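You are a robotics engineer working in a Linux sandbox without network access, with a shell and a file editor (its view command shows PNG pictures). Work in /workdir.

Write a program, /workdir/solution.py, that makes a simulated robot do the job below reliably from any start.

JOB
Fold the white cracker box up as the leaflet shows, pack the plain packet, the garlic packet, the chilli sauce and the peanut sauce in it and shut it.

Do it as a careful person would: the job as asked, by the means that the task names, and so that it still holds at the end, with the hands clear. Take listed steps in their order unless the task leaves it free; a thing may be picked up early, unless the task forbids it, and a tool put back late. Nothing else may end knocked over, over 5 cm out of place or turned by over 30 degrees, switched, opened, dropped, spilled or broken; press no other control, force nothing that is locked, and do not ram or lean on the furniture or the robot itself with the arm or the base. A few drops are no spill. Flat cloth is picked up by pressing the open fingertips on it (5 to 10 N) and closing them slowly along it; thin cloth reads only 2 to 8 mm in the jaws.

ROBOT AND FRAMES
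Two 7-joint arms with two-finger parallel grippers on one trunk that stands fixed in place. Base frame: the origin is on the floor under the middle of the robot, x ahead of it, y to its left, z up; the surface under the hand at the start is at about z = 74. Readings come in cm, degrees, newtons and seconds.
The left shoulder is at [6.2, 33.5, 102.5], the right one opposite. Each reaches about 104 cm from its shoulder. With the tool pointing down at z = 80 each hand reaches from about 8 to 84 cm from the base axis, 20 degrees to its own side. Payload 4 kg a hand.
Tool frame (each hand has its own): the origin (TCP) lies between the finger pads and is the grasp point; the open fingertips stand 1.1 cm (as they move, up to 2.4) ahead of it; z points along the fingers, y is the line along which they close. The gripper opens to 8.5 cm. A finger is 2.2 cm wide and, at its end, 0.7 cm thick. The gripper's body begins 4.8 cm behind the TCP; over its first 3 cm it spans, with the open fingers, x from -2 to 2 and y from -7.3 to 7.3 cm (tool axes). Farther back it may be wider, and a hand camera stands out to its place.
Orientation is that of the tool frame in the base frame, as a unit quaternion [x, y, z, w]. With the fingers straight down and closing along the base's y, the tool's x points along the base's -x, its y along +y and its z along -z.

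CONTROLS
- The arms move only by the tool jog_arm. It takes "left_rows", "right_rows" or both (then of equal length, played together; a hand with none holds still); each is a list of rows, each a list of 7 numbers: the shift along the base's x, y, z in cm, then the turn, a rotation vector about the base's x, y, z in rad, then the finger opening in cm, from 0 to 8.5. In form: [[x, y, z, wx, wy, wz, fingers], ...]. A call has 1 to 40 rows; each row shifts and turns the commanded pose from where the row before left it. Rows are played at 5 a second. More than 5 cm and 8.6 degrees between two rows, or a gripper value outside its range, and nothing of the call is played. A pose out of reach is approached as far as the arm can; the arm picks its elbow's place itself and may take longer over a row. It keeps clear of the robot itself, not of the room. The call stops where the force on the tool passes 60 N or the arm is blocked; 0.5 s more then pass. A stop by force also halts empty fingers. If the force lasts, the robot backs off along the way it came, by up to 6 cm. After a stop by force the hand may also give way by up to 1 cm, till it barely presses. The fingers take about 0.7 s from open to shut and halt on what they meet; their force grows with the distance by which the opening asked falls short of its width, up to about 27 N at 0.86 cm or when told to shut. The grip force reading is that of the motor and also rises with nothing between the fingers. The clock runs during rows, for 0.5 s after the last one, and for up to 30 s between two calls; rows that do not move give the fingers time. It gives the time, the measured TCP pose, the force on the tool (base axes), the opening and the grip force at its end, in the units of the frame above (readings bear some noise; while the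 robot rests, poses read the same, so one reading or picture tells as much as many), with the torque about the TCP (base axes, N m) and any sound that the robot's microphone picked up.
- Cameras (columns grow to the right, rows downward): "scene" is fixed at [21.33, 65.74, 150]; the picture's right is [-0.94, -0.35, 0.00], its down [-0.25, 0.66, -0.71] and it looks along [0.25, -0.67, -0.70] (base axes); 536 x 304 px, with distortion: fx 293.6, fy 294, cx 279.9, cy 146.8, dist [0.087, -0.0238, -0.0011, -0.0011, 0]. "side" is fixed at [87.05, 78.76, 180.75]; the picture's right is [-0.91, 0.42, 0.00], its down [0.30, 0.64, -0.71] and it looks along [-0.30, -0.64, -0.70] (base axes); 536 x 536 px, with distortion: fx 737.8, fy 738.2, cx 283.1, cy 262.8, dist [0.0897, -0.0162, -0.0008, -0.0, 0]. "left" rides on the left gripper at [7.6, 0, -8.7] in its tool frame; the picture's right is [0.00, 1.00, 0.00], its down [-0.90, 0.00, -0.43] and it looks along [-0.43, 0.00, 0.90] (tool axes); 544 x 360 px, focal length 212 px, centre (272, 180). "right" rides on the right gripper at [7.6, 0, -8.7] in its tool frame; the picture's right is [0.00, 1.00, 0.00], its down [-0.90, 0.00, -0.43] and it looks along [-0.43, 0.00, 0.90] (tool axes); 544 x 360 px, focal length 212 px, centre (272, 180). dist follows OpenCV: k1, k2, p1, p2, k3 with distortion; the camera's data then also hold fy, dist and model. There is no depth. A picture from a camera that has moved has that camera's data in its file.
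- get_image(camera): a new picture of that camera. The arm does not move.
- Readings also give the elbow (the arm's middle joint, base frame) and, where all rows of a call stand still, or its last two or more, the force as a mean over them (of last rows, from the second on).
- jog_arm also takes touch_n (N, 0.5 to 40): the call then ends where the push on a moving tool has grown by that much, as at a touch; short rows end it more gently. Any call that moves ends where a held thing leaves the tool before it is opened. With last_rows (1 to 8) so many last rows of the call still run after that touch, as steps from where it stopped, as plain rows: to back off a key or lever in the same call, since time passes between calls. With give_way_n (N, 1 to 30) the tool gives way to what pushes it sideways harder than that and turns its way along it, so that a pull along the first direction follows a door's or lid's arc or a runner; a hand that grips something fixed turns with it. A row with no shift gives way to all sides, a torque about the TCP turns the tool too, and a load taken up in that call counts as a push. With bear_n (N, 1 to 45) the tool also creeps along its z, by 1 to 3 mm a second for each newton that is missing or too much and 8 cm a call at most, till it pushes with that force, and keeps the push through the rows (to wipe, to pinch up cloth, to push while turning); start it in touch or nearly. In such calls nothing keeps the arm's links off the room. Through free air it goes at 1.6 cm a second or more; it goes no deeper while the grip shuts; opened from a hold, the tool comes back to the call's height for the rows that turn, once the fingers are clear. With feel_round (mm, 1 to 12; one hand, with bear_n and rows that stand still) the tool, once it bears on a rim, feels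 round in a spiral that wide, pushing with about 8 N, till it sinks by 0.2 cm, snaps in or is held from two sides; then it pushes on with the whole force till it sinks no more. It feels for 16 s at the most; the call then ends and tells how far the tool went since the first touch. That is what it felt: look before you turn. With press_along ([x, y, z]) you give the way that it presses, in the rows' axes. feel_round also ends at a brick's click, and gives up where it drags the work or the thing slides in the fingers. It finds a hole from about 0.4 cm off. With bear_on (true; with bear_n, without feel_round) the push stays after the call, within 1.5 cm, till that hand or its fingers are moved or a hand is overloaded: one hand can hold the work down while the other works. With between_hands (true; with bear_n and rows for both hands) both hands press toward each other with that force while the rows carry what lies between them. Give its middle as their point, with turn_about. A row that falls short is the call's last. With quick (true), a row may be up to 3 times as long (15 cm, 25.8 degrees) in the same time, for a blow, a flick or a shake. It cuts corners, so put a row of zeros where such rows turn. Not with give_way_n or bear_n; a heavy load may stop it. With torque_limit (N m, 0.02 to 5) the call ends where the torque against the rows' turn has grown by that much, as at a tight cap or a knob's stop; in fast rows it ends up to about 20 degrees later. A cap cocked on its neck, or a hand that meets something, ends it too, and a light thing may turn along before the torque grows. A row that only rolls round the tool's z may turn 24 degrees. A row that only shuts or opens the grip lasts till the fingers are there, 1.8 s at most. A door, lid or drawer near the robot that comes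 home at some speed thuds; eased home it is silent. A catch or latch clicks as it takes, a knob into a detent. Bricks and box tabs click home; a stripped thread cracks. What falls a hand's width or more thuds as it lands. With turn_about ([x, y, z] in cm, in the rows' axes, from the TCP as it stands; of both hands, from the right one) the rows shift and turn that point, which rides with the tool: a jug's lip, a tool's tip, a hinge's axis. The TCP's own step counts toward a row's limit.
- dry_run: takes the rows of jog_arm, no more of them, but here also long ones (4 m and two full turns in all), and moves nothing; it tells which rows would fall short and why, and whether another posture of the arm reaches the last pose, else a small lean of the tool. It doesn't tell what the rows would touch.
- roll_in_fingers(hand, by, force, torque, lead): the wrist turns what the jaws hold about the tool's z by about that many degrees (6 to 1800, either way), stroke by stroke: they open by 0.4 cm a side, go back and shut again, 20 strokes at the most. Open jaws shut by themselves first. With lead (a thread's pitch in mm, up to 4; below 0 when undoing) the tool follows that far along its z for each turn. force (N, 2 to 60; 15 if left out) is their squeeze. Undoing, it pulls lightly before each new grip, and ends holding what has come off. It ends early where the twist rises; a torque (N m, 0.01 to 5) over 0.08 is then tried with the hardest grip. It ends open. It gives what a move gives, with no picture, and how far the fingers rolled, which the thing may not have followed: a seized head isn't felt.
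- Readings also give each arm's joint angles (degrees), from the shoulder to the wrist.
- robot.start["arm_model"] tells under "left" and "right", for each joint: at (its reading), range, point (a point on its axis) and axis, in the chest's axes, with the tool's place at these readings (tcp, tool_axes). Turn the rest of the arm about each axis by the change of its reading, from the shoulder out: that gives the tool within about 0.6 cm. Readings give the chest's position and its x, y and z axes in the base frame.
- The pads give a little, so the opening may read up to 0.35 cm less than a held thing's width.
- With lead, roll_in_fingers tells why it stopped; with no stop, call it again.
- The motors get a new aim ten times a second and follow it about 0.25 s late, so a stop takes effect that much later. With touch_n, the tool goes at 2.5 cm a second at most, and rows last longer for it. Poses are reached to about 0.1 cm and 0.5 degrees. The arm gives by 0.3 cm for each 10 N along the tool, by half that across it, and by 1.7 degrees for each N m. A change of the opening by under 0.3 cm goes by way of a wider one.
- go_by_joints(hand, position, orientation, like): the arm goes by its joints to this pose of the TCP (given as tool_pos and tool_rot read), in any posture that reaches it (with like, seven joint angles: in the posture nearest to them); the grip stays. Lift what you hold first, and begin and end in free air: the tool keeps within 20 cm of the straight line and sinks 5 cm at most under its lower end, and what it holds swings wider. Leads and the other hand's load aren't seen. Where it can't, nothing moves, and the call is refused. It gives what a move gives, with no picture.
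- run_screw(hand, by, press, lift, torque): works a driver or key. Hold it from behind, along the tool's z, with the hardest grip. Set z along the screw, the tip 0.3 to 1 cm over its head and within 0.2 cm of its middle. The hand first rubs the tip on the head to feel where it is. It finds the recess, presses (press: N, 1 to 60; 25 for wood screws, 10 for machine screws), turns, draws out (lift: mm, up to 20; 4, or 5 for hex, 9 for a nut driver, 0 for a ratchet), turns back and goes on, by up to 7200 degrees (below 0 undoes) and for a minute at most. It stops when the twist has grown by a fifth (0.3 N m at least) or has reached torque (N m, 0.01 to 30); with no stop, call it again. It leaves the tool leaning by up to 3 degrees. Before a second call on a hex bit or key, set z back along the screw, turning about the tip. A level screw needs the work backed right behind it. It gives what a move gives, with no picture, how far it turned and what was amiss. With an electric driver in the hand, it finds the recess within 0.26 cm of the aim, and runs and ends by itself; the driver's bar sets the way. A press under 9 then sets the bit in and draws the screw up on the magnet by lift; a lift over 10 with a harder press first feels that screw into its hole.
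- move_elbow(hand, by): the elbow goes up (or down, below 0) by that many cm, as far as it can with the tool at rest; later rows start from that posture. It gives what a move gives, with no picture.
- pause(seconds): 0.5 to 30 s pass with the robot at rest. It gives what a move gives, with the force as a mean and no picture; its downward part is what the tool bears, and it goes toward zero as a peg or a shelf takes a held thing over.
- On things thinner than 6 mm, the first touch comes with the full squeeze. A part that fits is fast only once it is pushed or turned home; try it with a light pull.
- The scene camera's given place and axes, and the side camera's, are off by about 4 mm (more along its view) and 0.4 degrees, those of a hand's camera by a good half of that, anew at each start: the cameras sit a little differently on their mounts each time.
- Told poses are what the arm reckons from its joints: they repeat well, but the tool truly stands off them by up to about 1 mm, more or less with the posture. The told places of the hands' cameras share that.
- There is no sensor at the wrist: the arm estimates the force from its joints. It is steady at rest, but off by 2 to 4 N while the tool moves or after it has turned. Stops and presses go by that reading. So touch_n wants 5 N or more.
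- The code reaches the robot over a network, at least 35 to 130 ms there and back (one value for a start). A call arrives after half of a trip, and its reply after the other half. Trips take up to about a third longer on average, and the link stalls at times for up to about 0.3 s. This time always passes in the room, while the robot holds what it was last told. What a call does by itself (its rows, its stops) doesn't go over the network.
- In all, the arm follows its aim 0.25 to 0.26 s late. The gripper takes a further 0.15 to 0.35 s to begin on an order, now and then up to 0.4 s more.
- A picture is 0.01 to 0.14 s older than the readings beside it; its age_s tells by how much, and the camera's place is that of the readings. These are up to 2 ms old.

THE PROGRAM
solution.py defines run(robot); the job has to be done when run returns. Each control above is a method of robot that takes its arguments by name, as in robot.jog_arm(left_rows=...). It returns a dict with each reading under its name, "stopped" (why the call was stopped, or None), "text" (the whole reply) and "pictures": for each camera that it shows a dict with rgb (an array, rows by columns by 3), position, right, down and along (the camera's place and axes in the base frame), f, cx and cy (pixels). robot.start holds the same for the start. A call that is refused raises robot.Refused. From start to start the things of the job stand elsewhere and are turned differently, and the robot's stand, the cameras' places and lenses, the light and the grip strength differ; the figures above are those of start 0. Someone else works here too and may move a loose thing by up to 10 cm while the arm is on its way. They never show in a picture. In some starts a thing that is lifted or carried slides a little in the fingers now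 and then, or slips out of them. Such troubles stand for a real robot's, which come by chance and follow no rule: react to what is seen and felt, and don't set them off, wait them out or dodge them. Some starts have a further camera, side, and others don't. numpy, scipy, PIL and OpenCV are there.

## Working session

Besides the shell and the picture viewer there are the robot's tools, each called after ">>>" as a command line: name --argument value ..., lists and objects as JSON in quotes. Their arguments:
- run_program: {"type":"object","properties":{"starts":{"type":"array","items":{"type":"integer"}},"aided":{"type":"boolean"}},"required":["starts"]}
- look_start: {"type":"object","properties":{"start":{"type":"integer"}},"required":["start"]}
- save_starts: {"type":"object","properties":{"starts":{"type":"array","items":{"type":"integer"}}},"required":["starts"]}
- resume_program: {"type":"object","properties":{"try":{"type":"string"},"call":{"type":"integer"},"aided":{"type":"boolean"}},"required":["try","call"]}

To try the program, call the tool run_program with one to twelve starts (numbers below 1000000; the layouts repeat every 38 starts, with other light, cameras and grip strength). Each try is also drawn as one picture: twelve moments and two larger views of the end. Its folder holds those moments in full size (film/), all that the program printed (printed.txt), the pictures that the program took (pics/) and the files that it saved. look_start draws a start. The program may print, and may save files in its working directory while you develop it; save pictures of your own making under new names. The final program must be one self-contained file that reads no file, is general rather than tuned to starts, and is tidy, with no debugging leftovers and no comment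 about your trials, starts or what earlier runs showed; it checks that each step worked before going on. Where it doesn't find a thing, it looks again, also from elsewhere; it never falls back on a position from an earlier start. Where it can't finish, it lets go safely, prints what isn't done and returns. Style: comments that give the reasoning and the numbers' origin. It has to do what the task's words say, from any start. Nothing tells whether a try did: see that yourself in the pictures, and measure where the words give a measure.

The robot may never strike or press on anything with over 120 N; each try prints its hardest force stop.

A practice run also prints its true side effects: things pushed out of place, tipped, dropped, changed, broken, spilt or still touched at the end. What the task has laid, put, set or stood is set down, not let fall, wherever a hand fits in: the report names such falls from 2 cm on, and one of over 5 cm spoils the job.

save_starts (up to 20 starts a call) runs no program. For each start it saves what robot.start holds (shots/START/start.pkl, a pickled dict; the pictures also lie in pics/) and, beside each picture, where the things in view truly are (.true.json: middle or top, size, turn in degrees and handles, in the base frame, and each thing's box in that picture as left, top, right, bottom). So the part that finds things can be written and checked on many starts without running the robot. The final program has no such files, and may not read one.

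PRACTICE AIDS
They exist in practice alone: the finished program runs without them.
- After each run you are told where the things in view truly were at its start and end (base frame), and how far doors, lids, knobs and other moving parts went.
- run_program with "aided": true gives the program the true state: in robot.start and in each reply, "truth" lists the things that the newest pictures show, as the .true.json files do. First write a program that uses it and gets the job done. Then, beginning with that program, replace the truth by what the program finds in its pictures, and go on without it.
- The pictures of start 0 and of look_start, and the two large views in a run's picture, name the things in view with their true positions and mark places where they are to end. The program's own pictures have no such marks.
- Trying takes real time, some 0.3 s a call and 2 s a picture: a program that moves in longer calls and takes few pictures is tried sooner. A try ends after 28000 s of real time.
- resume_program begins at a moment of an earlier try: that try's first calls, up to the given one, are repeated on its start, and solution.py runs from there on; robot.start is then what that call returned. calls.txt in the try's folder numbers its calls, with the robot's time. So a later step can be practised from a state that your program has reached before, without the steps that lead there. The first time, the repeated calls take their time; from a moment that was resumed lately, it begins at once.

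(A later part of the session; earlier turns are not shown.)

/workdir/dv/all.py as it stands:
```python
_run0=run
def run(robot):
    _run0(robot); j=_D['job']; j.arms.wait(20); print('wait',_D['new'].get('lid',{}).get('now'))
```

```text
truly, at the start (base frame, cm): white cracker box middle [63.6, 3.9, 74.1], turned -4.0 degrees; plain packet middle [54.3, -27.0, 75.7], turned -41.0 degrees; white cracker box inside top [63.6, 4.1, 74.3], turned -4.0 degrees; garlic packet middle [49.8, -43.8, 75.7], turned 159.0 degrees; chilli sauce middle [74.1, -45.0, 75.7], turned -92.0 degrees; peanut sauce middle [64.1, -41.2, 75.7], turned -84.0 degrees; white cracker box left side middle [51.5, 4.7, 74.1], turned to 0.0 degrees (shut 90.0, open 0.0); white cracker box left front ear middle [50.9, -6.0, 74.1], turned to -0.0 degrees (shut 90.0, open 0.0); white cracker box left back ear middle [52.2, 15.2, 74.1], turned to 0.0 degrees (shut 90.0, open 0.0); white cracker box inner wall middle [62.5, -12.0, 74.1], turned to 0.0 degrees (shut 90.0, open 0.0); white cracker box front wall middle [62.9, -6.6, 74.1], turned to -0.0 degrees (shut 90.0, open 0.0); white cracker box left lid wing middle [53.9, 25.5, 74.1], turned to 0.0 degrees (shut 90.0, open 0.0); white cracker box wall top middle [62.7, -9.4, 74.1], turned to -0.0 degrees (shut 90.0, open 0.0); white cracker box back wall middle [64.2, 14.5, 74.1], turned to -0.0 degrees (shut 90.0, open 0.0); slotted post middle [48.5, 39.2, 82.0], turned -90.0 degrees
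truly, at the end (base frame, cm): white cracker box middle [50.4, -8.2, 74.1], turned 0.0 degrees; plain packet middle [47.8, -4.0, 76.0], turned 1.0 degrees; white cracker box inside top [50.4, -8.0, 74.3], turned 0.0 degrees; garlic packet middle [47.7, -11.0, 76.0], turned -179.0 degrees; chilli sauce middle [55.9, -4.4, 76.0], turned -3.0 degrees; peanut sauce middle [55.8, -10.9, 76.0], turned -9.0 degrees; white cracker box left lid wing middle [41.5, -7.8, 77.1], turned to 99.2 degrees (shut 90.0, open 0.0); white cracker box left side middle [40.8, -8.2, 76.6], turned to 90.0 degrees (shut 90.0, open 0.0); white cracker box left front ear middle [43.7, -16.1, 76.6], turned to 89.6 degrees (shut 90.0, open 0.0); white cracker box wall top middle [50.5, -16.0, 78.9], turned to 90.6 degrees (shut 90.0, open 0.0); white cracker box lid middle [50.4, -7.5, 78.9], turned to 92.7 degrees (shut 90.0, open 0.0); white cracker box lid flap middle [50.5, -15.2, 76.9], turned to 86.9 degrees (shut 90.0, open 0.0); white cracker box left back ear middle [43.5, -0.4, 76.5], turned to 89.4 degrees (shut 90.0, open 0.0); white cracker box inner wall middle [50.5, -15.7, 76.6], turned to 88.6 degrees (shut 90.0, open 0.0); white cracker box front wall middle [50.5, -16.4, 76.6], turned to 89.4 degrees (shut 90.0, open 0.0); white cracker box back wall middle [50.4, 0.1, 76.6], turned to 87.4 degrees (shut 90.0, open 0.0)
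truly, parts that move: white cracker box left side turns from 90 (shut) to 0 (open) degrees: 0 at the start, 0 to 161.1 on the way, 90 at the end; white cracker box left front ear turns from 90 (shut) to 0 (open) degrees: -0 at the start, -78.9 to 141.5 on the way, 89.6 at the end; white cracker box left back ear turns from 90 (shut) to 0 (open) degrees: 0 at the start, -78.8 to 154.8 on the way, 89.4 at the end; white cracker box inner wall turns from 90 (shut) to 0 (open) degrees: 0 at the start, 0 to 108.7 on the way, 88.6 at the end; white cracker box front wall turns from 90 (shut) to 0 (open) degrees: -0 at the start, -0 to 90.7 on the way, 89.4 at the end; white cracker box left lid wing turns from 90 (shut) to 0 (open) degrees: 0 at the start, -0.1 to 172 on the way, 99.2 at the end; white cracker box wall top turns from 90 (shut) to 0 (open) degrees: -0 at the start, -0 to 98.3 on the way, 90.6 at the end; white cracker box back wall turns from 90 (shut) to 0 (open) degrees: -0 at the start, -0.4 to 90.5 on the way, 87.4 at the end
The box is folded, packed and shut.

start 3569: the program ran to its end; ended at 842 s after 375 calls; force stops 0; side effects: none; picture: runs/111_start3569/film.png
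truly, at the start (base frame, cm): white cracker box middle [53.0, -10.0, 74.1], turned 20.0 degrees; plain packet middle [41.0, -31.1, 75.7], turned 30.0 degrees; white cracker box inside top [53.0, -9.9, 74.3], turned 20.0 degrees; garlic packet middle [60.0, -44.2, 75.7], turned -31.0 degrees; chilli sauce middle [65.1, -33.4, 75.7], turned -119.0 degrees; peanut sauce middle [74.7, -36.1, 75.7], turned 44.0 degrees; white cracker box left back ear middle [38.1, -4.2, 74.1], turned to 0.0 degrees (shut 90.0, open 0.0); white cracker box left lid wing middle [35.6, 5.9, 74.1], turned to 0.0 degrees (shut 90.0, open 0.0); white cracker box back wall middle [49.5, -0.1, 74.1], turned to -0.0 degrees (shut 90.0, open 0.0); white cracker box lid middle [46.1, 9.4, 74.1], turned to -0.0 degrees (shut 90.0, open 0.0); white cracker box left side middle [41.7, -14.1, 74.1], turned to 0.0 degrees (shut 90.0, open 0.0); white cracker box lid flap middle [42.8, 18.4, 74.1], turned to 0.0 degrees (shut 90.0, open 0.0); white cracker box left front ear middle [45.3, -24.2, 74.1], turned to -0.0 degrees (shut 90.0, open 0.0); white cracker box right lid wing middle [56.4, 13.4, 74.1], turned to 0.0 degrees (shut 90.0, open 0.0); white cracker box right back ear middle [60.8, 3.9, 74.1], turned to 0.0 degrees (shut 90.0, open 0.0); white cracker box front wall middle [56.6, -20.0, 74.1], turned to -0.0 degrees (shut 90.0, open 0.0)
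truly, at the end (base frame, cm): white cracker box middle [48.8, -5.1, 74.1], turned 0.0 degrees; plain packet middle [46.3, -1.0, 76.0], turned 0.0 degrees; white cracker box inside top [48.8, -4.9, 74.3], turned 0.0 degrees; garlic packet middle [46.0, -8.0, 76.0], turned 1.0 degrees; chilli sauce middle [54.0, -1.5, 76.0], turned -119.0 degrees; peanut sauce middle [54.2, -8.1, 76.0], turned 73.0 degrees; white cracker box left lid wing middle [39.9, -4.6, 77.3], turned to 99.3 degrees (shut 90.0, open 0.0); white cracker box left side middle [39.2, -5.0, 76.6], turned to 89.9 degrees (shut 90.0, open 0.0); white cracker box left front ear middle [42.1, -12.9, 76.6], turned to 89.6 degrees (shut 90.0, open 0.0); white cracker box wall top middle [48.8, -12.9, 78.9], turned to 92.3 degrees (shut 90.0, open 0.0); white cracker box lid middle [48.8, -4.3, 79.1], turned to 91.7 degrees (shut 90.0, open 0.0); white cracker box lid flap middle [48.8, -12.1, 77.2], turned to 87.8 degrees (shut 90.0, open 0.0); white cracker box left back ear middle [41.9, 2.8, 76.5], turned to 89.4 degrees (shut 90.0, open 0.0); white cracker box inner wall middle [48.8, -12.5, 76.6], turned to 86.8 degrees (shut 90.0, open 0.0); white cracker box front wall middle [48.8, -13.2, 76.6], turned to 89.4 degrees (shut 90.0, open 0.0); white cracker box back wall middle [48.9, 3.2, 76.6], turned to 87.3 degrees (shut 90.0, open 0.0)
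truly, parts that move: white cracker box left back ear turns from 90 (shut) to 0 (open) degrees: 0 at the start, -78.9 to 154.5 on the way, 89.4 at the end; white cracker box left lid wing turns from 90 (shut) to 0 (open) degrees: 0 at the start, 0 to 172 on the way, 99.3 at the end; white cracker box back wall turns from 90 (shut) to 0 (open) degrees: -0 at the start, -0.2 to 90.5 on the way, 87.3 at the end; white cracker box lid turns from 90 (shut) to 0 (open) degrees: -0 at the start, -5.5 to 92 on the way, 91.7 at the end; white cracker box left side turns from 90 (shut) to 0 (open) degrees: 0 at the start, 0 to 161.2 on the way, 89.9 at the end; white cracker box lid flap turns from 90 (shut) to 0 (open) degrees: 0 at the start, 0 to 146.3 on the way, 87.8 at the end; white cracker box left front ear turns from 90 (shut) to 0 (open) degrees: -0 at the start, -78.8 to 142.4 on the way, 89.6 at the end; white cracker box right lid wing turns from 90 (shut) to 0 (open) degrees: 0 at the start, 0 to 172 on the way, 100.7 at the end
The box is folded, packed and shut.

start 3573: the program ran to its end; ended at 1189 s after 522 calls; force stops 2, the hardest at 60 N; side effects: none; picture: runs/111_start3573/film.png
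truly, at the start (base frame, cm): white cracker box middle [53.1, 47.2, 74.1], turned 47.0 degrees; plain packet middle [59.7, 15.2, 75.7], turned 112.0 degrees; white cracker box inside top [53.0, 47.3, 74.3], turned 47.0 degrees; garlic packet middle [66.6, 23.0, 75.7], turned 159.0 degrees; chilli sauce middle [75.0, 29.6, 75.7], turned 59.0 degrees; peanut sauce middle [86.5, 25.0, 75.7], turned 102.0 degrees; white cracker box back wall middle [45.4, 54.5, 74.1], turned to -0.0 degrees (shut 90.0, open 0.0); white cracker box lid middle [38.1, 61.4, 74.1], turned to 0.0 degrees (shut 90.0, open 0.0); white cracker box right back ear middle [53.7, 63.2, 74.1], turned to 0.0 degrees (shut 90.0, open 0.0); white cracker box right lid wing middle [45.5, 69.6, 74.1], turned to 0.0 degrees (shut 90.0, open 0.0); white cracker box right side middle [61.4, 56.0, 74.1], turned to 0.0 degrees (shut 90.0, open 0.0); white cracker box left back ear middle [37.2, 45.7, 74.1], turned to 0.0 degrees (shut 90.0, open 0.0); white cracker box left lid wing middle [30.3, 53.6, 74.1], turned to 0.0 degrees (shut 90.0, open 0.0); white cracker box lid flap middle [31.1, 68.0, 74.1], turned to 0.0 degrees (shut 90.0, open 0.0); white cracker box left side middle [44.8, 38.4, 74.1], turned to 0.0 degrees (shut 90.0, open 0.0); white cracker box front wall middle [60.8, 39.9, 74.1], turned to -0.0 degrees (shut 90.0, open 0.0)
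truly, at the end (base frame, cm): white cracker box middle [46.0, 33.2, 74.1], turned -13.0 degrees; plain packet middle [44.4, 37.9, 76.0], turned 167.0 degrees; white cracker box inside top [46.0, 33.4, 74.3], turned -13.0 degrees; garlic packet middle [42.9, 31.1, 76.0], turned 167.0 degrees; chilli sauce middle [52.0, 35.6, 76.0], turned 61.0 degrees; peanut sauce middle [50.5, 29.2, 76.0], turned 120.0 degrees; white cracker box left front ear middle [37.6, 27.1, 76.5], turned to 89.6 degrees (shut 90.0, open 0.0); white cracker box wall top middle [44.2, 25.6, 78.9], turned to 93.9 degrees (shut 90.0, open 0.0); white cracker box left side middle [36.5, 35.4, 76.6], turned to 90.1 degrees (shut 90.0, open 0.0); white cracker box left lid wing middle [37.4, 35.7, 76.8], turned to 98.6 degrees (shut 90.0, open 0.0); white cracker box front wall middle [44.1, 25.2, 76.6], turned to 89.4 degrees (shut 90.0, open 0.0); white cracker box inner wall middle [44.3, 25.9, 76.5], turned to 85.2 degrees (shut 90.0, open 0.0); white cracker box lid flap middle [44.4, 26.4, 76.4], turned to 84.9 degrees (shut 90.0, open 0.0); white cracker box lid middle [46.1, 33.9, 78.6], turned to 94.8 degrees (shut 90.0, open 0.0); white cracker box back wall middle [47.8, 41.3, 76.6], turned to 87.6 degrees (shut 90.0, open 0.0); white cracker box left back ear middle [40.9, 42.4, 76.5], turned to 89.4 degrees (shut 90.0, open 0.0)
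truly, parts that move: white cracker box back wall turns from 90 (shut) to 0 (open) degrees: -0 at the start, -0.4 to 90.5 on the way, 87.6 at the end; white cracker box lid turns from 90 (shut) to 0 (open) degrees: 0 at the start, -1.4 to 94.9 on the way, 94.8 at the end; white cracker box right back ear turns from 90 (shut) to 0 (open) degrees: 0 at the start, -78.9 to 154.6 on the way, 89.4 at the end; white cracker box right lid wing turns from 90 (shut) to 0 (open) degrees: 0 at the start, 0 to 172 on the way, 100.6 at the end; white cracker box right side turns from 90 (shut) to 0 (open) degrees: 0 at the start, 0 to 161.2 on the way, 90.1 at the end; white cracker box left back ear turns from 90 (shut) to 0 (open) degrees: 0 at the start, -78.9 to 152.8 on the way, 89.4 at the end; white cracker box left lid wing turns from 90 (shut) to 0 (open) degrees: 0 at the start, 0 to 172 on the way, 98.6 at the end; white cracker box lid flap turns from 90 (shut) to 0 (open) degrees: 0 at the start, -12 to 141.2 on the way, 84.9 at the end
Could not fold the second side up: a move of the left hand ended early: stopped in row 9 (right hand): the force on the tool passed its limit at 60 N (the readings are from after the stop); the commanded pose is now the measured one.
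Could not fold the second side up: a move of the left hand ended early: stopped in row 2 (right hand): the force on the tool passed its limit at 60 N (the readings are from after the stop); the commanded pose is now the measured one.
Could not shut the lid: the lid has sprung open.
Could not shut the lid: the lid has sprung open.
Could not shut the lid: the lid has sprung open.
The box is folded, packed and shut.

start 3260: the program ran to its end; ended at 796 s after 372 calls; force stops 0; side effects: none; picture: runs/111_start3260/film.png
truly, at the start (base frame, cm): white cracker box middle [45.7, -0.4, 74.1], turned 3.0 degrees; plain packet middle [33.5, -27.4, 75.7], turned 96.0 degrees; white cracker box inside top [45.7, -0.2, 74.3], turned 3.0 degrees; garlic packet middle [52.8, -41.5, 75.7], turned -47.0 degrees; chilli sauce middle [62.4, -30.3, 75.7], turned 153.0 degrees; peanut sauce middle [46.6, -30.2, 75.7], turned -31.0 degrees; white cracker box left side middle [33.7, -1.0, 74.1], turned to 0.0 degrees (shut 90.0, open 0.0); white cracker box left back ear middle [33.1, 9.5, 74.1], turned to 0.0 degrees (shut 90.0, open 0.0); white cracker box back wall middle [45.1, 10.2, 74.1], turned to -0.0 degrees (shut 90.0, open 0.0); white cracker box left front ear middle [34.3, -11.8, 74.1], turned to -0.0 degrees (shut 90.0, open 0.0); white cracker box left lid wing middle [33.5, 19.9, 74.1], turned to 0.0 degrees (shut 90.0, open 0.0); white cracker box front wall middle [46.3, -10.9, 74.1], turned to -0.0 degrees (shut 90.0, open 0.0); white cracker box lid middle [44.6, 20.2, 74.1], turned to 0.0 degrees (shut 90.0, open 0.0); white cracker box wall top middle [46.5, -13.7, 74.1], turned to -0.0 degrees (shut 90.0, open 0.0); white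 cracker box right side middle [57.8, 0.3, 74.1], turned to 0.0 degrees (shut 90.0, open 0.0); white cracker box right back ear middle [57.2, 10.8, 74.1], turned to 0.0 degrees (shut 90.0, open 0.0)
truly, at the end (base frame, cm): white cracker box middle [45.2, -8.2, 74.1], turned 2.0 degrees; plain packet middle [42.4, -4.3, 76.0], turned -178.0 degrees; white cracker box inside top [45.2, -8.0, 74.3], turned 2.0 degrees; garlic packet middle [42.3, -11.0, 76.0], turned -179.0 degrees; chilli sauce middle [50.2, -4.2, 76.0], turned 154.0 degrees; peanut sauce middle [50.4, -10.8, 76.0], turned -29.0 degrees; white cracker box left lid wing middle [36.3, -8.0, 77.1], turned to 98.8 degrees (shut 90.0, open 0.0); white cracker box left side middle [35.5, -8.5, 76.6], turned to 90.0 degrees (shut 90.0, open 0.0); white cracker box left front ear middle [38.7, -16.2, 76.6], turned to 89.6 degrees (shut 90.0, open 0.0); white cracker box wall top middle [45.4, -16.0, 78.9], turned to 92.8 degrees (shut 90.0, open 0.0); white cracker box lid middle [45.2, -7.5, 78.9], turned to 92.7 degrees (shut 90.0, open 0.0); white cracker box lid flap middle [45.4, -15.2, 77.0], turned to 87.0 degrees (shut 90.0, open 0.0); white cracker box left back ear middle [38.0, -0.6, 76.5], turned to 89.4 degrees (shut 90.0, open 0.0); white cracker box inner wall middle [45.4, -15.7, 76.6], turned to 86.4 degrees (shut 90.0, open 0.0); white cracker box front wall middle [45.4, -16.4, 76.6], turned to 89.4 degrees (shut 90.0, open 0.0); white cracker box back wall middle [44.9, 0.1, 76.6], turned to 87.4 degrees (shut 90.0, open 0.0)
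truly, parts that move: white cracker box left side turns from 90 (shut) to 0 (open) degrees: 0 at the start, 0 to 161.3 on the way, 90 at the end; white cracker box left back ear turns from 90 (shut) to 0 (open) degrees: 0 at the start, -78.8 to 153.8 on the way, 89.4 at the end; white cracker box back wall turns from 90 (shut) to 0 (open) degrees: -0 at the start, -0.2 to 90.5 on the way, 87.4 at the end; white cracker box left front ear turns from 90 (shut) to 0 (open) degrees: -0 at the start, -78.9 to 148.4 on the way, 89.6 at the end; white cracker box left lid wing turns from 90 (shut) to 0 (open) degrees: 0 at the start, 0 to 172 on the way, 98.8 at the end; white cracker box front wall turns from 90 (shut) to 0 (open) degrees: -0 at the start, -0 to 90.7 on the way, 89.4 at the end; white cracker box lid turns from 90 (shut) to 0 (open) degrees: 0 at the start, -9.1 to 92.7 on the way, 92.7 at the end; white cracker box wall top turns from 90 (shut) to 0 (open) degrees: -0 at the start, -0 to 97.8 on the way, 92.8 at the end
The box is folded, packed and shut.
```

```bash
cd /workdir && md5sum solution.py final_b.py final_a.py; for d in runs/111_*; do echo "$d: $(cat $d/printed.txt | tr '\n' '|' | cut -c1-260)"; done; ls runs/111_start3573 runs/111_start3573/pics | head -120
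```

```text
9df49932317bd3aca95402618cd70e84  solution.py
9df49932317bd3aca95402618cd70e84  final_b.py
c8a6cbe9ba9c4d27df1328a3938d5ec8  final_a.py
runs/111_start3212: The box is folded, packed and shut.|
runs/111_start3253: Could not fold the near front ear in: the ear has caught on something.|The box is folded, packed and shut.|
runs/111_start3260: The box is folded, packed and shut.|
runs/111_start3293: The box is folded, packed and shut.|
runs/111_start3332: The box is folded, packed and shut.|
runs/111_start3372: The box is folded, packed and shut.|
runs/111_start3411: The box is folded, packed and shut.|
runs/111_start3451: Could not pack the chilli sauce: the chilli sauce is not between the fingers.|The box is folded, packed and shut.|
runs/111_start3490: The box is folded, packed and shut.|
runs/111_start3530: The box is folded, packed and shut.|
runs/111_start3569: The box is folded, packed and shut.|
runs/111_start3573: Could not fold the second side up: a move of the left hand ended early: stopped in row 9 (right hand): the force on the tool passed its limit at 60 N (the readings are from after the stop); the commanded pose is now the measured one.|Could not fold the second 
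runs/111_start3573:
calls.txt
film
film.png
pics
printed.txt
solution.py

runs/111_start3573/pics:
000_left.json
000_left.png
000_right.json
000_right.png
000_scene.json
000_scene.png
000_side.json
000_side.png
004_left.json
004_left.png
008_left.json
008_left.png
012_left.json
012_left.png
016_right.json
016_right.png
017_scene.json
017_scene.png
022_left.json
022_left.png
027_right.json
027_right.png
036_left.json
036_left.png
052_left.json
052_left.png
060_left.json
060_left.png
067_left.json
067_left.png
074_right.json
074_right.png
081_left.json
081_left.png
096_right.json
096_right.png
101_left.json
101_left.png
102_left.json
102_left.png
117_right.json
117_right.png
125_left.json
125_left.png
126_left.json
126_left.png
141_left.json
141_left.png
149_right.json
149_right.png
154_left.json
154_left.png
163_left.json
163_left.png
171_left.json
171_left.png
178_left.json
178_left.png
186_left.json
186_left.png
191_right.json
191_right.png
198_left.json
198_left.png
206_left.json
206_left.png
214_left.json
214_left.png
221_left.json
221_left.png
235_left.json
235_left.png
258_left.json
258_left.png
265_left.json
265_left.png
269_right.json
269_right.png
276_left.json
276_left.png
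290_left.json
290_left.png
296_right.json
296_right.png
303_left.json
303_left.png
315_left.json
315_left.png
325_left.json
325_left.png
331_right.json
331_right.png
344_right.json
344_right.png
349_left.json
349_left.png
357_left.json
357_left.png
362_right.json
362_right.png
369_left.json
369_left.png
382_left.json
382_left.png
385_left.json
385_left.png
389_left.json
389_left.png
391_left.json
391_left.png
401_left.json
```

View /workdir/runs/111_start3573/film.png

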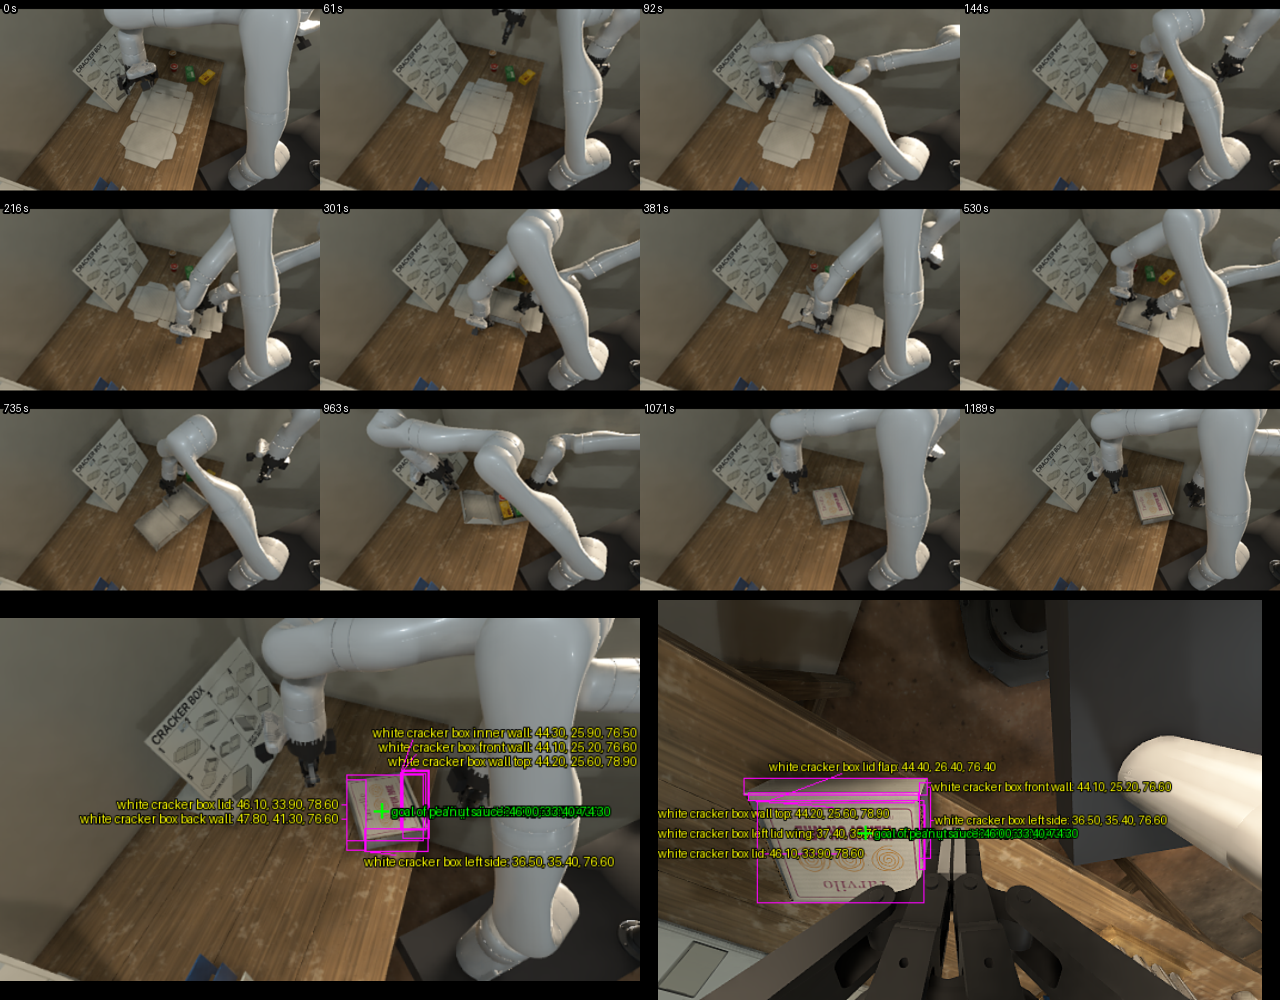

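```bash
cd /workdir && ls runs/111_start3573/pics | grep png | tail -22 | tr '\n' ' '; echo; sed -n 150,225p runs/111_start3573/calls.txt | cut -c1-200; ls runs/111_start3573/film; ls src tools
```

```text
401_left.png 403_left.png 406_left.png 408_left.png 419_left.png 421_left.png 424_left.png 426_left.png 436_left.png 438_left.png 442_left.png 444_left.png 455_left.png 457_left.png 461_right.png 485_right.png 492_right.png 515_right.png 521_right.png 545_right.png 550_right.png 574_right.png 
150 366.1 s jog_arm
151 374.7 s jog_arm
152 379.3 s jog_arm
153 381.1 s jog_arm
154 382.9 s jog_arm
155 383.0 s get_image
156 389.9 s go_by_joints
157 390.8 s jog_arm
158 393.4 s go_by_joints
159 394.2 s jog_arm
160 394.3 s get_image
161 397.3 s jog_arm
162 399.3 s jog_arm
163 401.1 s jog_arm
164 402.8 s jog_arm
165 404.0 s jog_arm
166 404.1 s get_image
167 406.8 s jog_arm
168 413.8 s jog_arm
169 419.0 s pause
170 420.3 s jog_arm
171 422.5 s jog_arm
172 424.3 s jog_arm
173 424.4 s get_image
174 427.5 s jog_arm
175 434.5 s jog_arm
176 439.6 s pause
177 440.9 s jog_arm
178 443.0 s jog_arm
179 444.8 s jog_arm
180 444.9 s get_image
181 447.4 s jog_arm
182 448.5 s jog_arm
183 450.1 s jog_arm
184 452.1 s jog_arm
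185 453.9 s jog_arm
186 455.4 s jog_arm
187 455.5 s get_image
188 469.9 s go_by_joints
189 470.7 s jog_arm
190 472.7 s jog_arm
191 474.3 s jog_arm
192 476.1 s jog_arm
193 477.3 s jog_arm
194 482.8 s jog_arm
195 486.4 s jog_arm
196 488.3 s jog_arm
197 502.5 s go_by_joints
198 503.3 s jog_arm
199 503.4 s get_image
200 508.4 s jog_arm
201 512.0 s jog_arm
202 513.8 s jog_arm
203 514.9 s jog_arm
204 516.6 s jog_arm
205 518.3 s jog_arm
206 520.0 s jog_arm
207 522.2 s jog_arm
208 524.3 s jog_arm
209 527.2 s jog_arm
210 528.5 s jog_arm
211 530.1 s jog_arm
212 532.9 s jog_arm
213 533.9 s jog_arm
214 534.9 s jog_arm
215 536.9 s jog_arm
216 540.2 s go_by_joints
217 541.0 s jog_arm
218 542.4 s jog_arm
219 547.8 s go_by_joints
220 548.6 s jog_arm
221 548.7 s get_image
222 551.1 s jog_arm
223 553.2 s jog_arm
224 557.5 s jog_arm
225 559.4 s jog_arm
00_0s.png
01_61s.png
02_92s.png
03_144s.png
04_216s.png
05_301s.png
06_381s.png
07_530s.png
08_735s.png
09_963s.png
10_1071s.png
11_1189s.png
src:
00_head.py
10_model.py
20_vision.py
24_table.py
26_goods.py
30_arms.py
40_bench.py
50_fold.py
60_pack.py
90_run.py

tools:
avg.py
dr.sh
elbow.py
elbow2.py
fitik.py
ikfit.py
kmock.py
lint.py
mock.py
mosaic.py
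rep.py
rollcost.py
slips.py
sm.py
src.py
t1.py
t10.py
t11.py
t12.py
t13.py
t14.py
t15.py
t16.py
t17.py
t18.py
t19.py
t2.py
t20.py
t21.py
t22.py
t23.py
t24.py
t25.py
t26.py
t27.py
t28.py
t29.py
t3.py
t30.py
t31.py
t32.py
t33.py
t34.py
t35.py
t36.py
t4.py
t5.py
t6.py
t7.py
t8.py
t9.py
top.py
truth.py
```

```bash
cd /workdir && wc -l src/*.py && cat build && cat all.py
```

```text
    72 src/00_head.py
    74 src/10_model.py
   319 src/20_vision.py
    83 src/24_table.py
   207 src/26_goods.py
   241 src/30_arms.py
   358 src/40_bench.py
   397 src/50_fold.py
   331 src/60_pack.py
    46 src/90_run.py
  2128 total
#!/bin/bash
cd /workdir; if [ $# = 0 ]; then cat src/*.py > solution.py; else cat src/*.py dv/dbg.py "${@/#/dv/}" dv/zz.py > solution.py; fi; python3 -m py_compile solution.pycat: all.py: No such file or directory
```

```bash
cd /workdir && cat src/00_head.py src/30_arms.py src/90_run.py
```

```text
"""Fold the cracker box, pack the four goods in it and shut it.

Lengths are cm, angles degrees, forces newtons. Most places are given in the box's
frame: the origin lies on the table under the middle of the box's floor, y points to
the lid, z up, and x to the side that is farther from the robot.
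"""
import re
from itertools import product
from operator import itemgetter
from typing import NamedTuple

import cv2
import numpy as np
from scipy.optimize import least_squares
from scipy.spatial import cKDTree
from scipy.spatial.transform import Rotation as Rot

EX, EY, UP = np.eye(3)
DOWN = -UP
TABLE_Z = 74.0      # height of the surface under the hands, as the job states it
ATTEMPTS = 5        # at any one step
HANDS = ('left', 'right')
OTHER = {'left': 'right', 'right': 'left'}


class Trouble(Exception):
    """A step did not work and could not be put right."""


def vec(*parts):
    return np.array(parts, float)


def unit(v):
    return np.asarray(v, float) / np.linalg.norm(v)


def cs(angle):
    return np.cos(np.radians(angle)), np.sin(np.radians(angle))


def wrap(angle, period=360.0):
    return (angle + period / 2) % period - period / 2


def turn(axis, angle):
    return Rot.from_rotvec(unit(axis) * np.radians(angle))


def tool(fingers, camera):
    """Orientation with the fingers along one direction and the camera towards another."""
    z = unit(fingers)
    x = unit(camera - z * (camera @ z))
    return Rot.from_matrix(np.column_stack([x, np.cross(z, x), z]))


class Frame:
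    """A place and a heading on the table."""

    def __init__(self, x, y, yaw):
        self.pose = vec(x, y, yaw)
        self.origin = vec(x, y, TABLE_Z)
        self.yaw = yaw
        self.rot = turn(UP, yaw)

    def world(self, points):
        return self.origin + self.rot.apply(points)

    def local(self, points):
        return (np.asarray(points) - self.origin) @ self.rot.as_matrix()




# ---------------------------------------------------------------------------------------
# Moving.
# ---------------------------------------------------------------------------------------

FINGER_HALF = 1.1       # half the width of a finger, along the tool's x
FINGER_BACK = 0.75      # thickness of a fingertip, along the tool's y
WRIST_LENGTH = 31.0     # from the wrist's centre to the TCP, by the arm's model
LINK_RADIUS = 7.0       # as the arm looks in pictures


def tips_ahead(opening):
    """How far the fingertips stand ahead of the TCP.

    They swing on links 5.7 long, between the job's 2.4 when shut and 1.1 when open.
    """
    return 2.4 + 5.715 * (np.sqrt(1 - (opening / 11.43 - 0.103) ** 2) - 0.9947)


class Pose:
    def __init__(self, position, rot, opening=0.0):
        self.position, self.rot, self.opening = np.asarray(position, float), rot, opening

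    def moved(self, by=(0, 0, 0), opening=None):
        return Pose(self.position + by, self.rot, self.opening if opening is None else opening)

    def tips(self):
        return self.position + self.rot.apply(UP * tips_ahead(self.opening))


class Chain:
    """Kinematics of one arm; joint angles in radians."""

    def __init__(self, start, hand):
        model, chest = start['arm_model'][hand], np.array(start['chest position'])
        axes = np.array(start['chest axes'])
        self.zero, self.limit = np.radians(model['at']), np.radians(model['range'])
        self.points = np.array(model['point']) @ axes + chest
        self.axes = np.array([unit(a) for a in model['axis']]) @ axes
        self.tcp = np.array(model['tcp']) @ axes + chest
        self.tool = Rot.from_matrix((np.array(model['tool_axes']) @ axes).T).as_matrix()
        self.shoulder = self.points[1]

    def forward(self, q):
        rot, shift, points, axes = np.eye(3), np.zeros(3), [], []
        steps = Rot.from_rotvec(self.axes * (q - self.zero)[:, None]).as_matrix()
        for point, axis, step in zip(self.points, self.axes, steps):
            points.append(rot @ point + shift)
            axes.append(rot @ axis)
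            rot, shift = rot @ step, shift + rot @ (point - step @ point)
        return rot @ self.tcp + shift, rot @ self.tool, np.array(points), np.array(axes)

    def solve(self, pose, swivel):
        """Joint angles for a pose, elbow up, with the upper arm turned by `swivel`; or None."""
        goal = pose.rot.as_matrix()
        wrist = pose.position - WRIST_LENGTH * goal[:, 2] - self.shoulder
        heading = np.arctan2(wrist[1], wrist[0]) * self.axes[0, 2]
        q = vec(heading, 0.5, 0, 1.4, 0, 1.2, 0)
        _, rot, _, axes = self.forward(q)
        q[6] = np.arctan2(np.cross(rot[:, 0], goal[:, 0]) @ axes[6], rot[:, 0] @ goal[:, 0])
        q = self.approach(q, pose, swivel)
        return None if q is None or np.sin(q[5]) < 0 else wrap(q, 2 * np.pi)

    def approach(self, q, pose, swivel=None):
        """Go to a pose by the least joint motion, as the robot does with rows; or None."""
        goal, count = pose.rot.as_matrix(), 6 if swivel is None else 7
        for _ in range(40):
            tcp, rot, points, axes = self.forward(q)
            miss = np.r_[(pose.position - tcp) / 30, Rot.from_matrix(goal @ rot.T).as_rotvec(),
                         (swivel or 0.0) - q[2]][:count]
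            if np.abs(miss).max() < 2e-3:
                return q
            jacobian = np.vstack([np.cross(axes, tcp - points).T / 30, axes.T, np.eye(7)[2]])
            jacobian = jacobian[:count]
            step = jacobian.T @ np.linalg.solve(jacobian @ jacobian.T + 1e-4 * np.eye(count), miss)
            q = q + step * min(1, 0.3 / np.abs(step).max())
        return None

    def body(self, q):
        """Points along the upper arm, the forearm and the wrist."""
        tcp, rot, points, _ = self.forward(q)
        knots = [points[1], points[3], points[5], tcp - 14 * rot[:, 2]]
        return np.concatenate([np.linspace(a, b, 8)[1:] for a, b in zip(knots, knots[1:])])

    def stretch(self, pose):
        return np.linalg.norm(pose.position - pose.rot.apply(UP) * WRIST_LENGTH - self.shoulder)


class Arms:
    """The robot, with the commanded poses that its relative rows add up to."""

    def __init__(self, robot):
        self.robot, self.state = robot, dict(robot.start)
        self.chain = {hand: Chain(robot.start, hand) for hand in HANDS}
        self.aim = {hand: self.pose(hand) for hand in HANDS}
        self.mount = {hand: np.zeros(6) for hand in HANDS}
        self.wall = None    # a frame whose x runs along the wall at the table's right end
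        self.heard = ''
        self.carrying = None    # the name of the thing in the fingers

    def pose(self, hand):
        return Pose(self.state[hand + '_tool_pos'], Rot.from_quat(self.state[hand + '_tool_rot']),
                    float(np.clip(self.state[hand + '_opening'], 0, 8.5)))

    def force(self, hand):
        return np.array(self.state[hand + '_wrist_force'], float)

    def holds(self, hand):
        return self.pose(hand).opening > self.aim[hand].opening + 0.15

    def joints(self, hand):
        return np.radians(self.state[hand + '_joint angles'])

    def call(self, name, **arguments):
        try:
            reply = getattr(self.robot, name)(**arguments)
        except self.robot.Refused as refusal:
            raise Trouble(f'{name} was refused: {refusal}') from None
        self.state.update(reply)
        self.heard += ''.join(line for line in reply['text'].splitlines()
                              if line.startswith('heard'))
        return reply

    def view(self, camera):
        return self.as_view(camera, self.call('get_image', camera=camera)['pictures'][camera])

    def as_view(self, camera, picture):
        if camera in HANDS:
            return View(camera, picture, self.pose(camera).opening, self.mount[camera])
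        return View(camera, picture)

    def wait(self, seconds):
        self.call('pause', seconds=seconds)

    def sync(self, hand):
        self.aim[hand] = self.pose(hand).moved(opening=self.aim[hand].opening)

    def jog(self, hand, *path, step=3.5, swing=8.0, still=0, **options):
        """Follow a path of poses; a stop that was not asked for raises Trouble.

        `step` and `swing` are the most that a row does; the robot allows 5 and 8.6.
        """
        other = OTHER[hand]
        rows, ends, last, kept = [], [], self.aim[hand], self.aim[other]
        for pose in path:
            shift, spin = pose.position - last.position, (pose.rot * last.rot.inv()).as_rotvec()
            count = int(max(np.linalg.norm(shift) / step, np.degrees(np.linalg.norm(spin)) / swing)
                        - 1e-6) + 1
            for opening in np.linspace(last.opening, pose.opening, count + 1)[1:]:
                rows.append([*map(float, np.r_[shift, spin] / count), float(opening)])
            ends.append(len(rows))
            last = pose
        rows += [[0.0] * 6 + [float(last.opening)]] * (still + (not rows))
        for first in range(0, len(rows), 40):
            stopped = self.call('jog_arm', **{hand + '_rows': rows[first:first + 40]},
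                                **options)['stopped']
            if stopped:
                break
        self.aim[hand] = last
        # A stop sets the commanded poses of both hands to the measured ones.
        for synced in HANDS if stopped else [hand] * bool(options):
            self.sync(synced)
        lost = re.search(r'row (\d+).*left the tool', stopped or '')
        if lost and not self.carrying:
            # Card that slides out of a pinch is no loss: lean on the box again and go on.
            self.jog(other, kept, step=0.4)
            rest = [pose for pose, end in zip(path, ends) if end >= first + int(lost[1])]
            return self.jog(hand, *rest, step=step, swing=swing, still=still, **options)
        if lost or (stopped and 'touch_n' not in options):
            raise Trouble(f'a move of the {hand} hand ended early: {stopped}')
        return stopped

    def press(self, hand, force, direction, *path, still=0, **options):
        self.jog(hand, *path, still=still, bear_n=force,
                 press_along=[float(d) for d in direction], **options)

    def leave(self, hand, by, **options):
        """Move out of a contact. The commanded pose lies up to 2 deeper than the measured one."""
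        self.sync(hand)
        self.jog(hand, self.aim[hand].moved(by), **options)
        self.sync(hand)

    def posture(self, hand, goal, then=()):
        """(cost, joint angles) for a pose, best clear of limits, wall and the other arm.

        The poses `then`, to which rows will lead on from there, count as well.
        """
        chain, other = self.chain[hand], OTHER[hand]
        other_body = self.chain[other].body(self.joints(other))[5:]

        def cost(q):
            # Margins for what rows add later: 20 at the joints, 8 between the arms, 9 at the wall.
            room = np.degrees(np.minimum(q - chain.limit[:, 0], chain.limit[:, 1] - q))
            body = chain.body(q)
            apart = np.linalg.norm(body[:, None] - other_body, axis=2).min(1)
            total = ((np.clip(20 - room, 0, None) ** 2).sum() / 100 + 100 * (room.min() < 1)
                     + (np.clip(2 * LINK_RADIUS + 8 - apart, 0, None) ** 2).sum() / 100)
            # With the wrist nearly straight, a small move of the hand swings the elbow about.
            total += max(0, 28 - np.degrees(q[5])) ** 2 / 40
            if self.wall:
                gap = self.wall.local(body)[:, 1].min()
                total += max(0, LINK_RADIUS + 9 - gap) ** 2 / 10
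            return total
        best, least = None, np.inf
        for swivel in np.radians(np.arange(-60, 61, 12)):
            q = chain.solve(goal, swivel)
            if q is None or cost(q) >= 100:
                continue
            total = abs(swivel) + 0.5 * abs(swivel - self.joints(hand)[2]) + cost(q)
            for later in (chain.approach(q, pose) for pose in then):
                total += 20 if later is None else cost(later)
            if total < least:
                best, least = q, total
        return least, best

    def travel(self, hand, goal, then=()):
        """Rise and go through free air to a pose, by the joints if the posture has to change."""
        rise = min(goal.position[2], TABLE_Z + 22) - self.aim[hand].position[2]
        if rise > 4:
            self.jog(hand, self.aim[hand].moved(UP * rise))
        _, q = self.posture(hand, goal, then)
        if q is None:
            raise Trouble(f'the {hand} hand cannot reach its place')
        change = np.abs(q - self.joints(hand))
        if change[2] > 0.22 or change.max() > 0.9:
            try:
                stopped = self.call('go_by_joints', hand=hand, position=goal.position.tolist(),
                                    orientation=goal.rot.as_quat().tolist(),
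                                    like=np.degrees(q).tolist())['stopped']
            except Trouble:
                stopped = None      # refused: nothing has moved, and rows may still get there
            self.sync(hand)
            if stopped:
                raise Trouble(f'a move of the {hand} hand ended early: {stopped}')
        for _ in range(2):
            self.jog(hand, goal)
            if np.linalg.norm(self.pose(hand).position - goal.position) < 1:
                return
            self.sync(hand)
        raise Trouble(f'the {hand} hand fell short of its place')


def steps(job):
    """(what it does, the method, its arguments), in the order of the leaflet and the job."""
    return [('find the blank', job.survey),
            ('fold the first side up', job.fold_side, True),
            ('slide the blank within reach', job.place_for_walls),
            ('fold the second side up', job.fold_side, False),
            ('fold the near back ear in', job.fold_ear, 'back', NEAR),
            ('fold the far back ear in', job.fold_ear, 'back', FAR),
            ('bring the front within reach', job.place_for_front),
            ('fold the near front ear in', job.fold_ear, 'front', NEAR),
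            ('fold the far front ear in', job.fold_ear, 'front', FAR),
            ('raise the front wall', job.raise_front),
            ('roll the front wall over and lock it', job.lock_front),
            ('make room for the lid', job.place_for_lid),
            ('fold the far wing up', job.fold_wing, FAR),
            ('fold the near wing up', job.fold_wing, NEAR),
            ('fold the flap up', job.fold_flap),
            ('bring the box within reach', job.place_for_packing),
            ('raise the back wall and the lid', job.raise_lid),
            *((f'pack the {name}', job.pack, name) for name in SLOTS),
            ('check the goods', job.check_goods),
            ('shut the lid', job.shut)]


def perform(job, todo):
    """Each step checks itself; one that fails is begun anew from a fresh look."""
    for index, (what, method, *arguments) in enumerate(todo):
        for job.attempt in range(ATTEMPTS):
            try:
                method(*arguments)
                break
            # A picture that shows nothing of use leaves a fit without data, hence the others.
            except (Trouble, ValueError, LookupError, cv2.error) as trouble:
                print(f'Could not {what}: {trouble}.')
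                job.back_off()
        else:
            print('Not done:', '; '.join(step[0] for step in todo[index:]) + '.')
            return
    print('The box is folded, packed and shut.')


def run(robot):
    job = Packer(robot)
    perform(job, steps(job))
```

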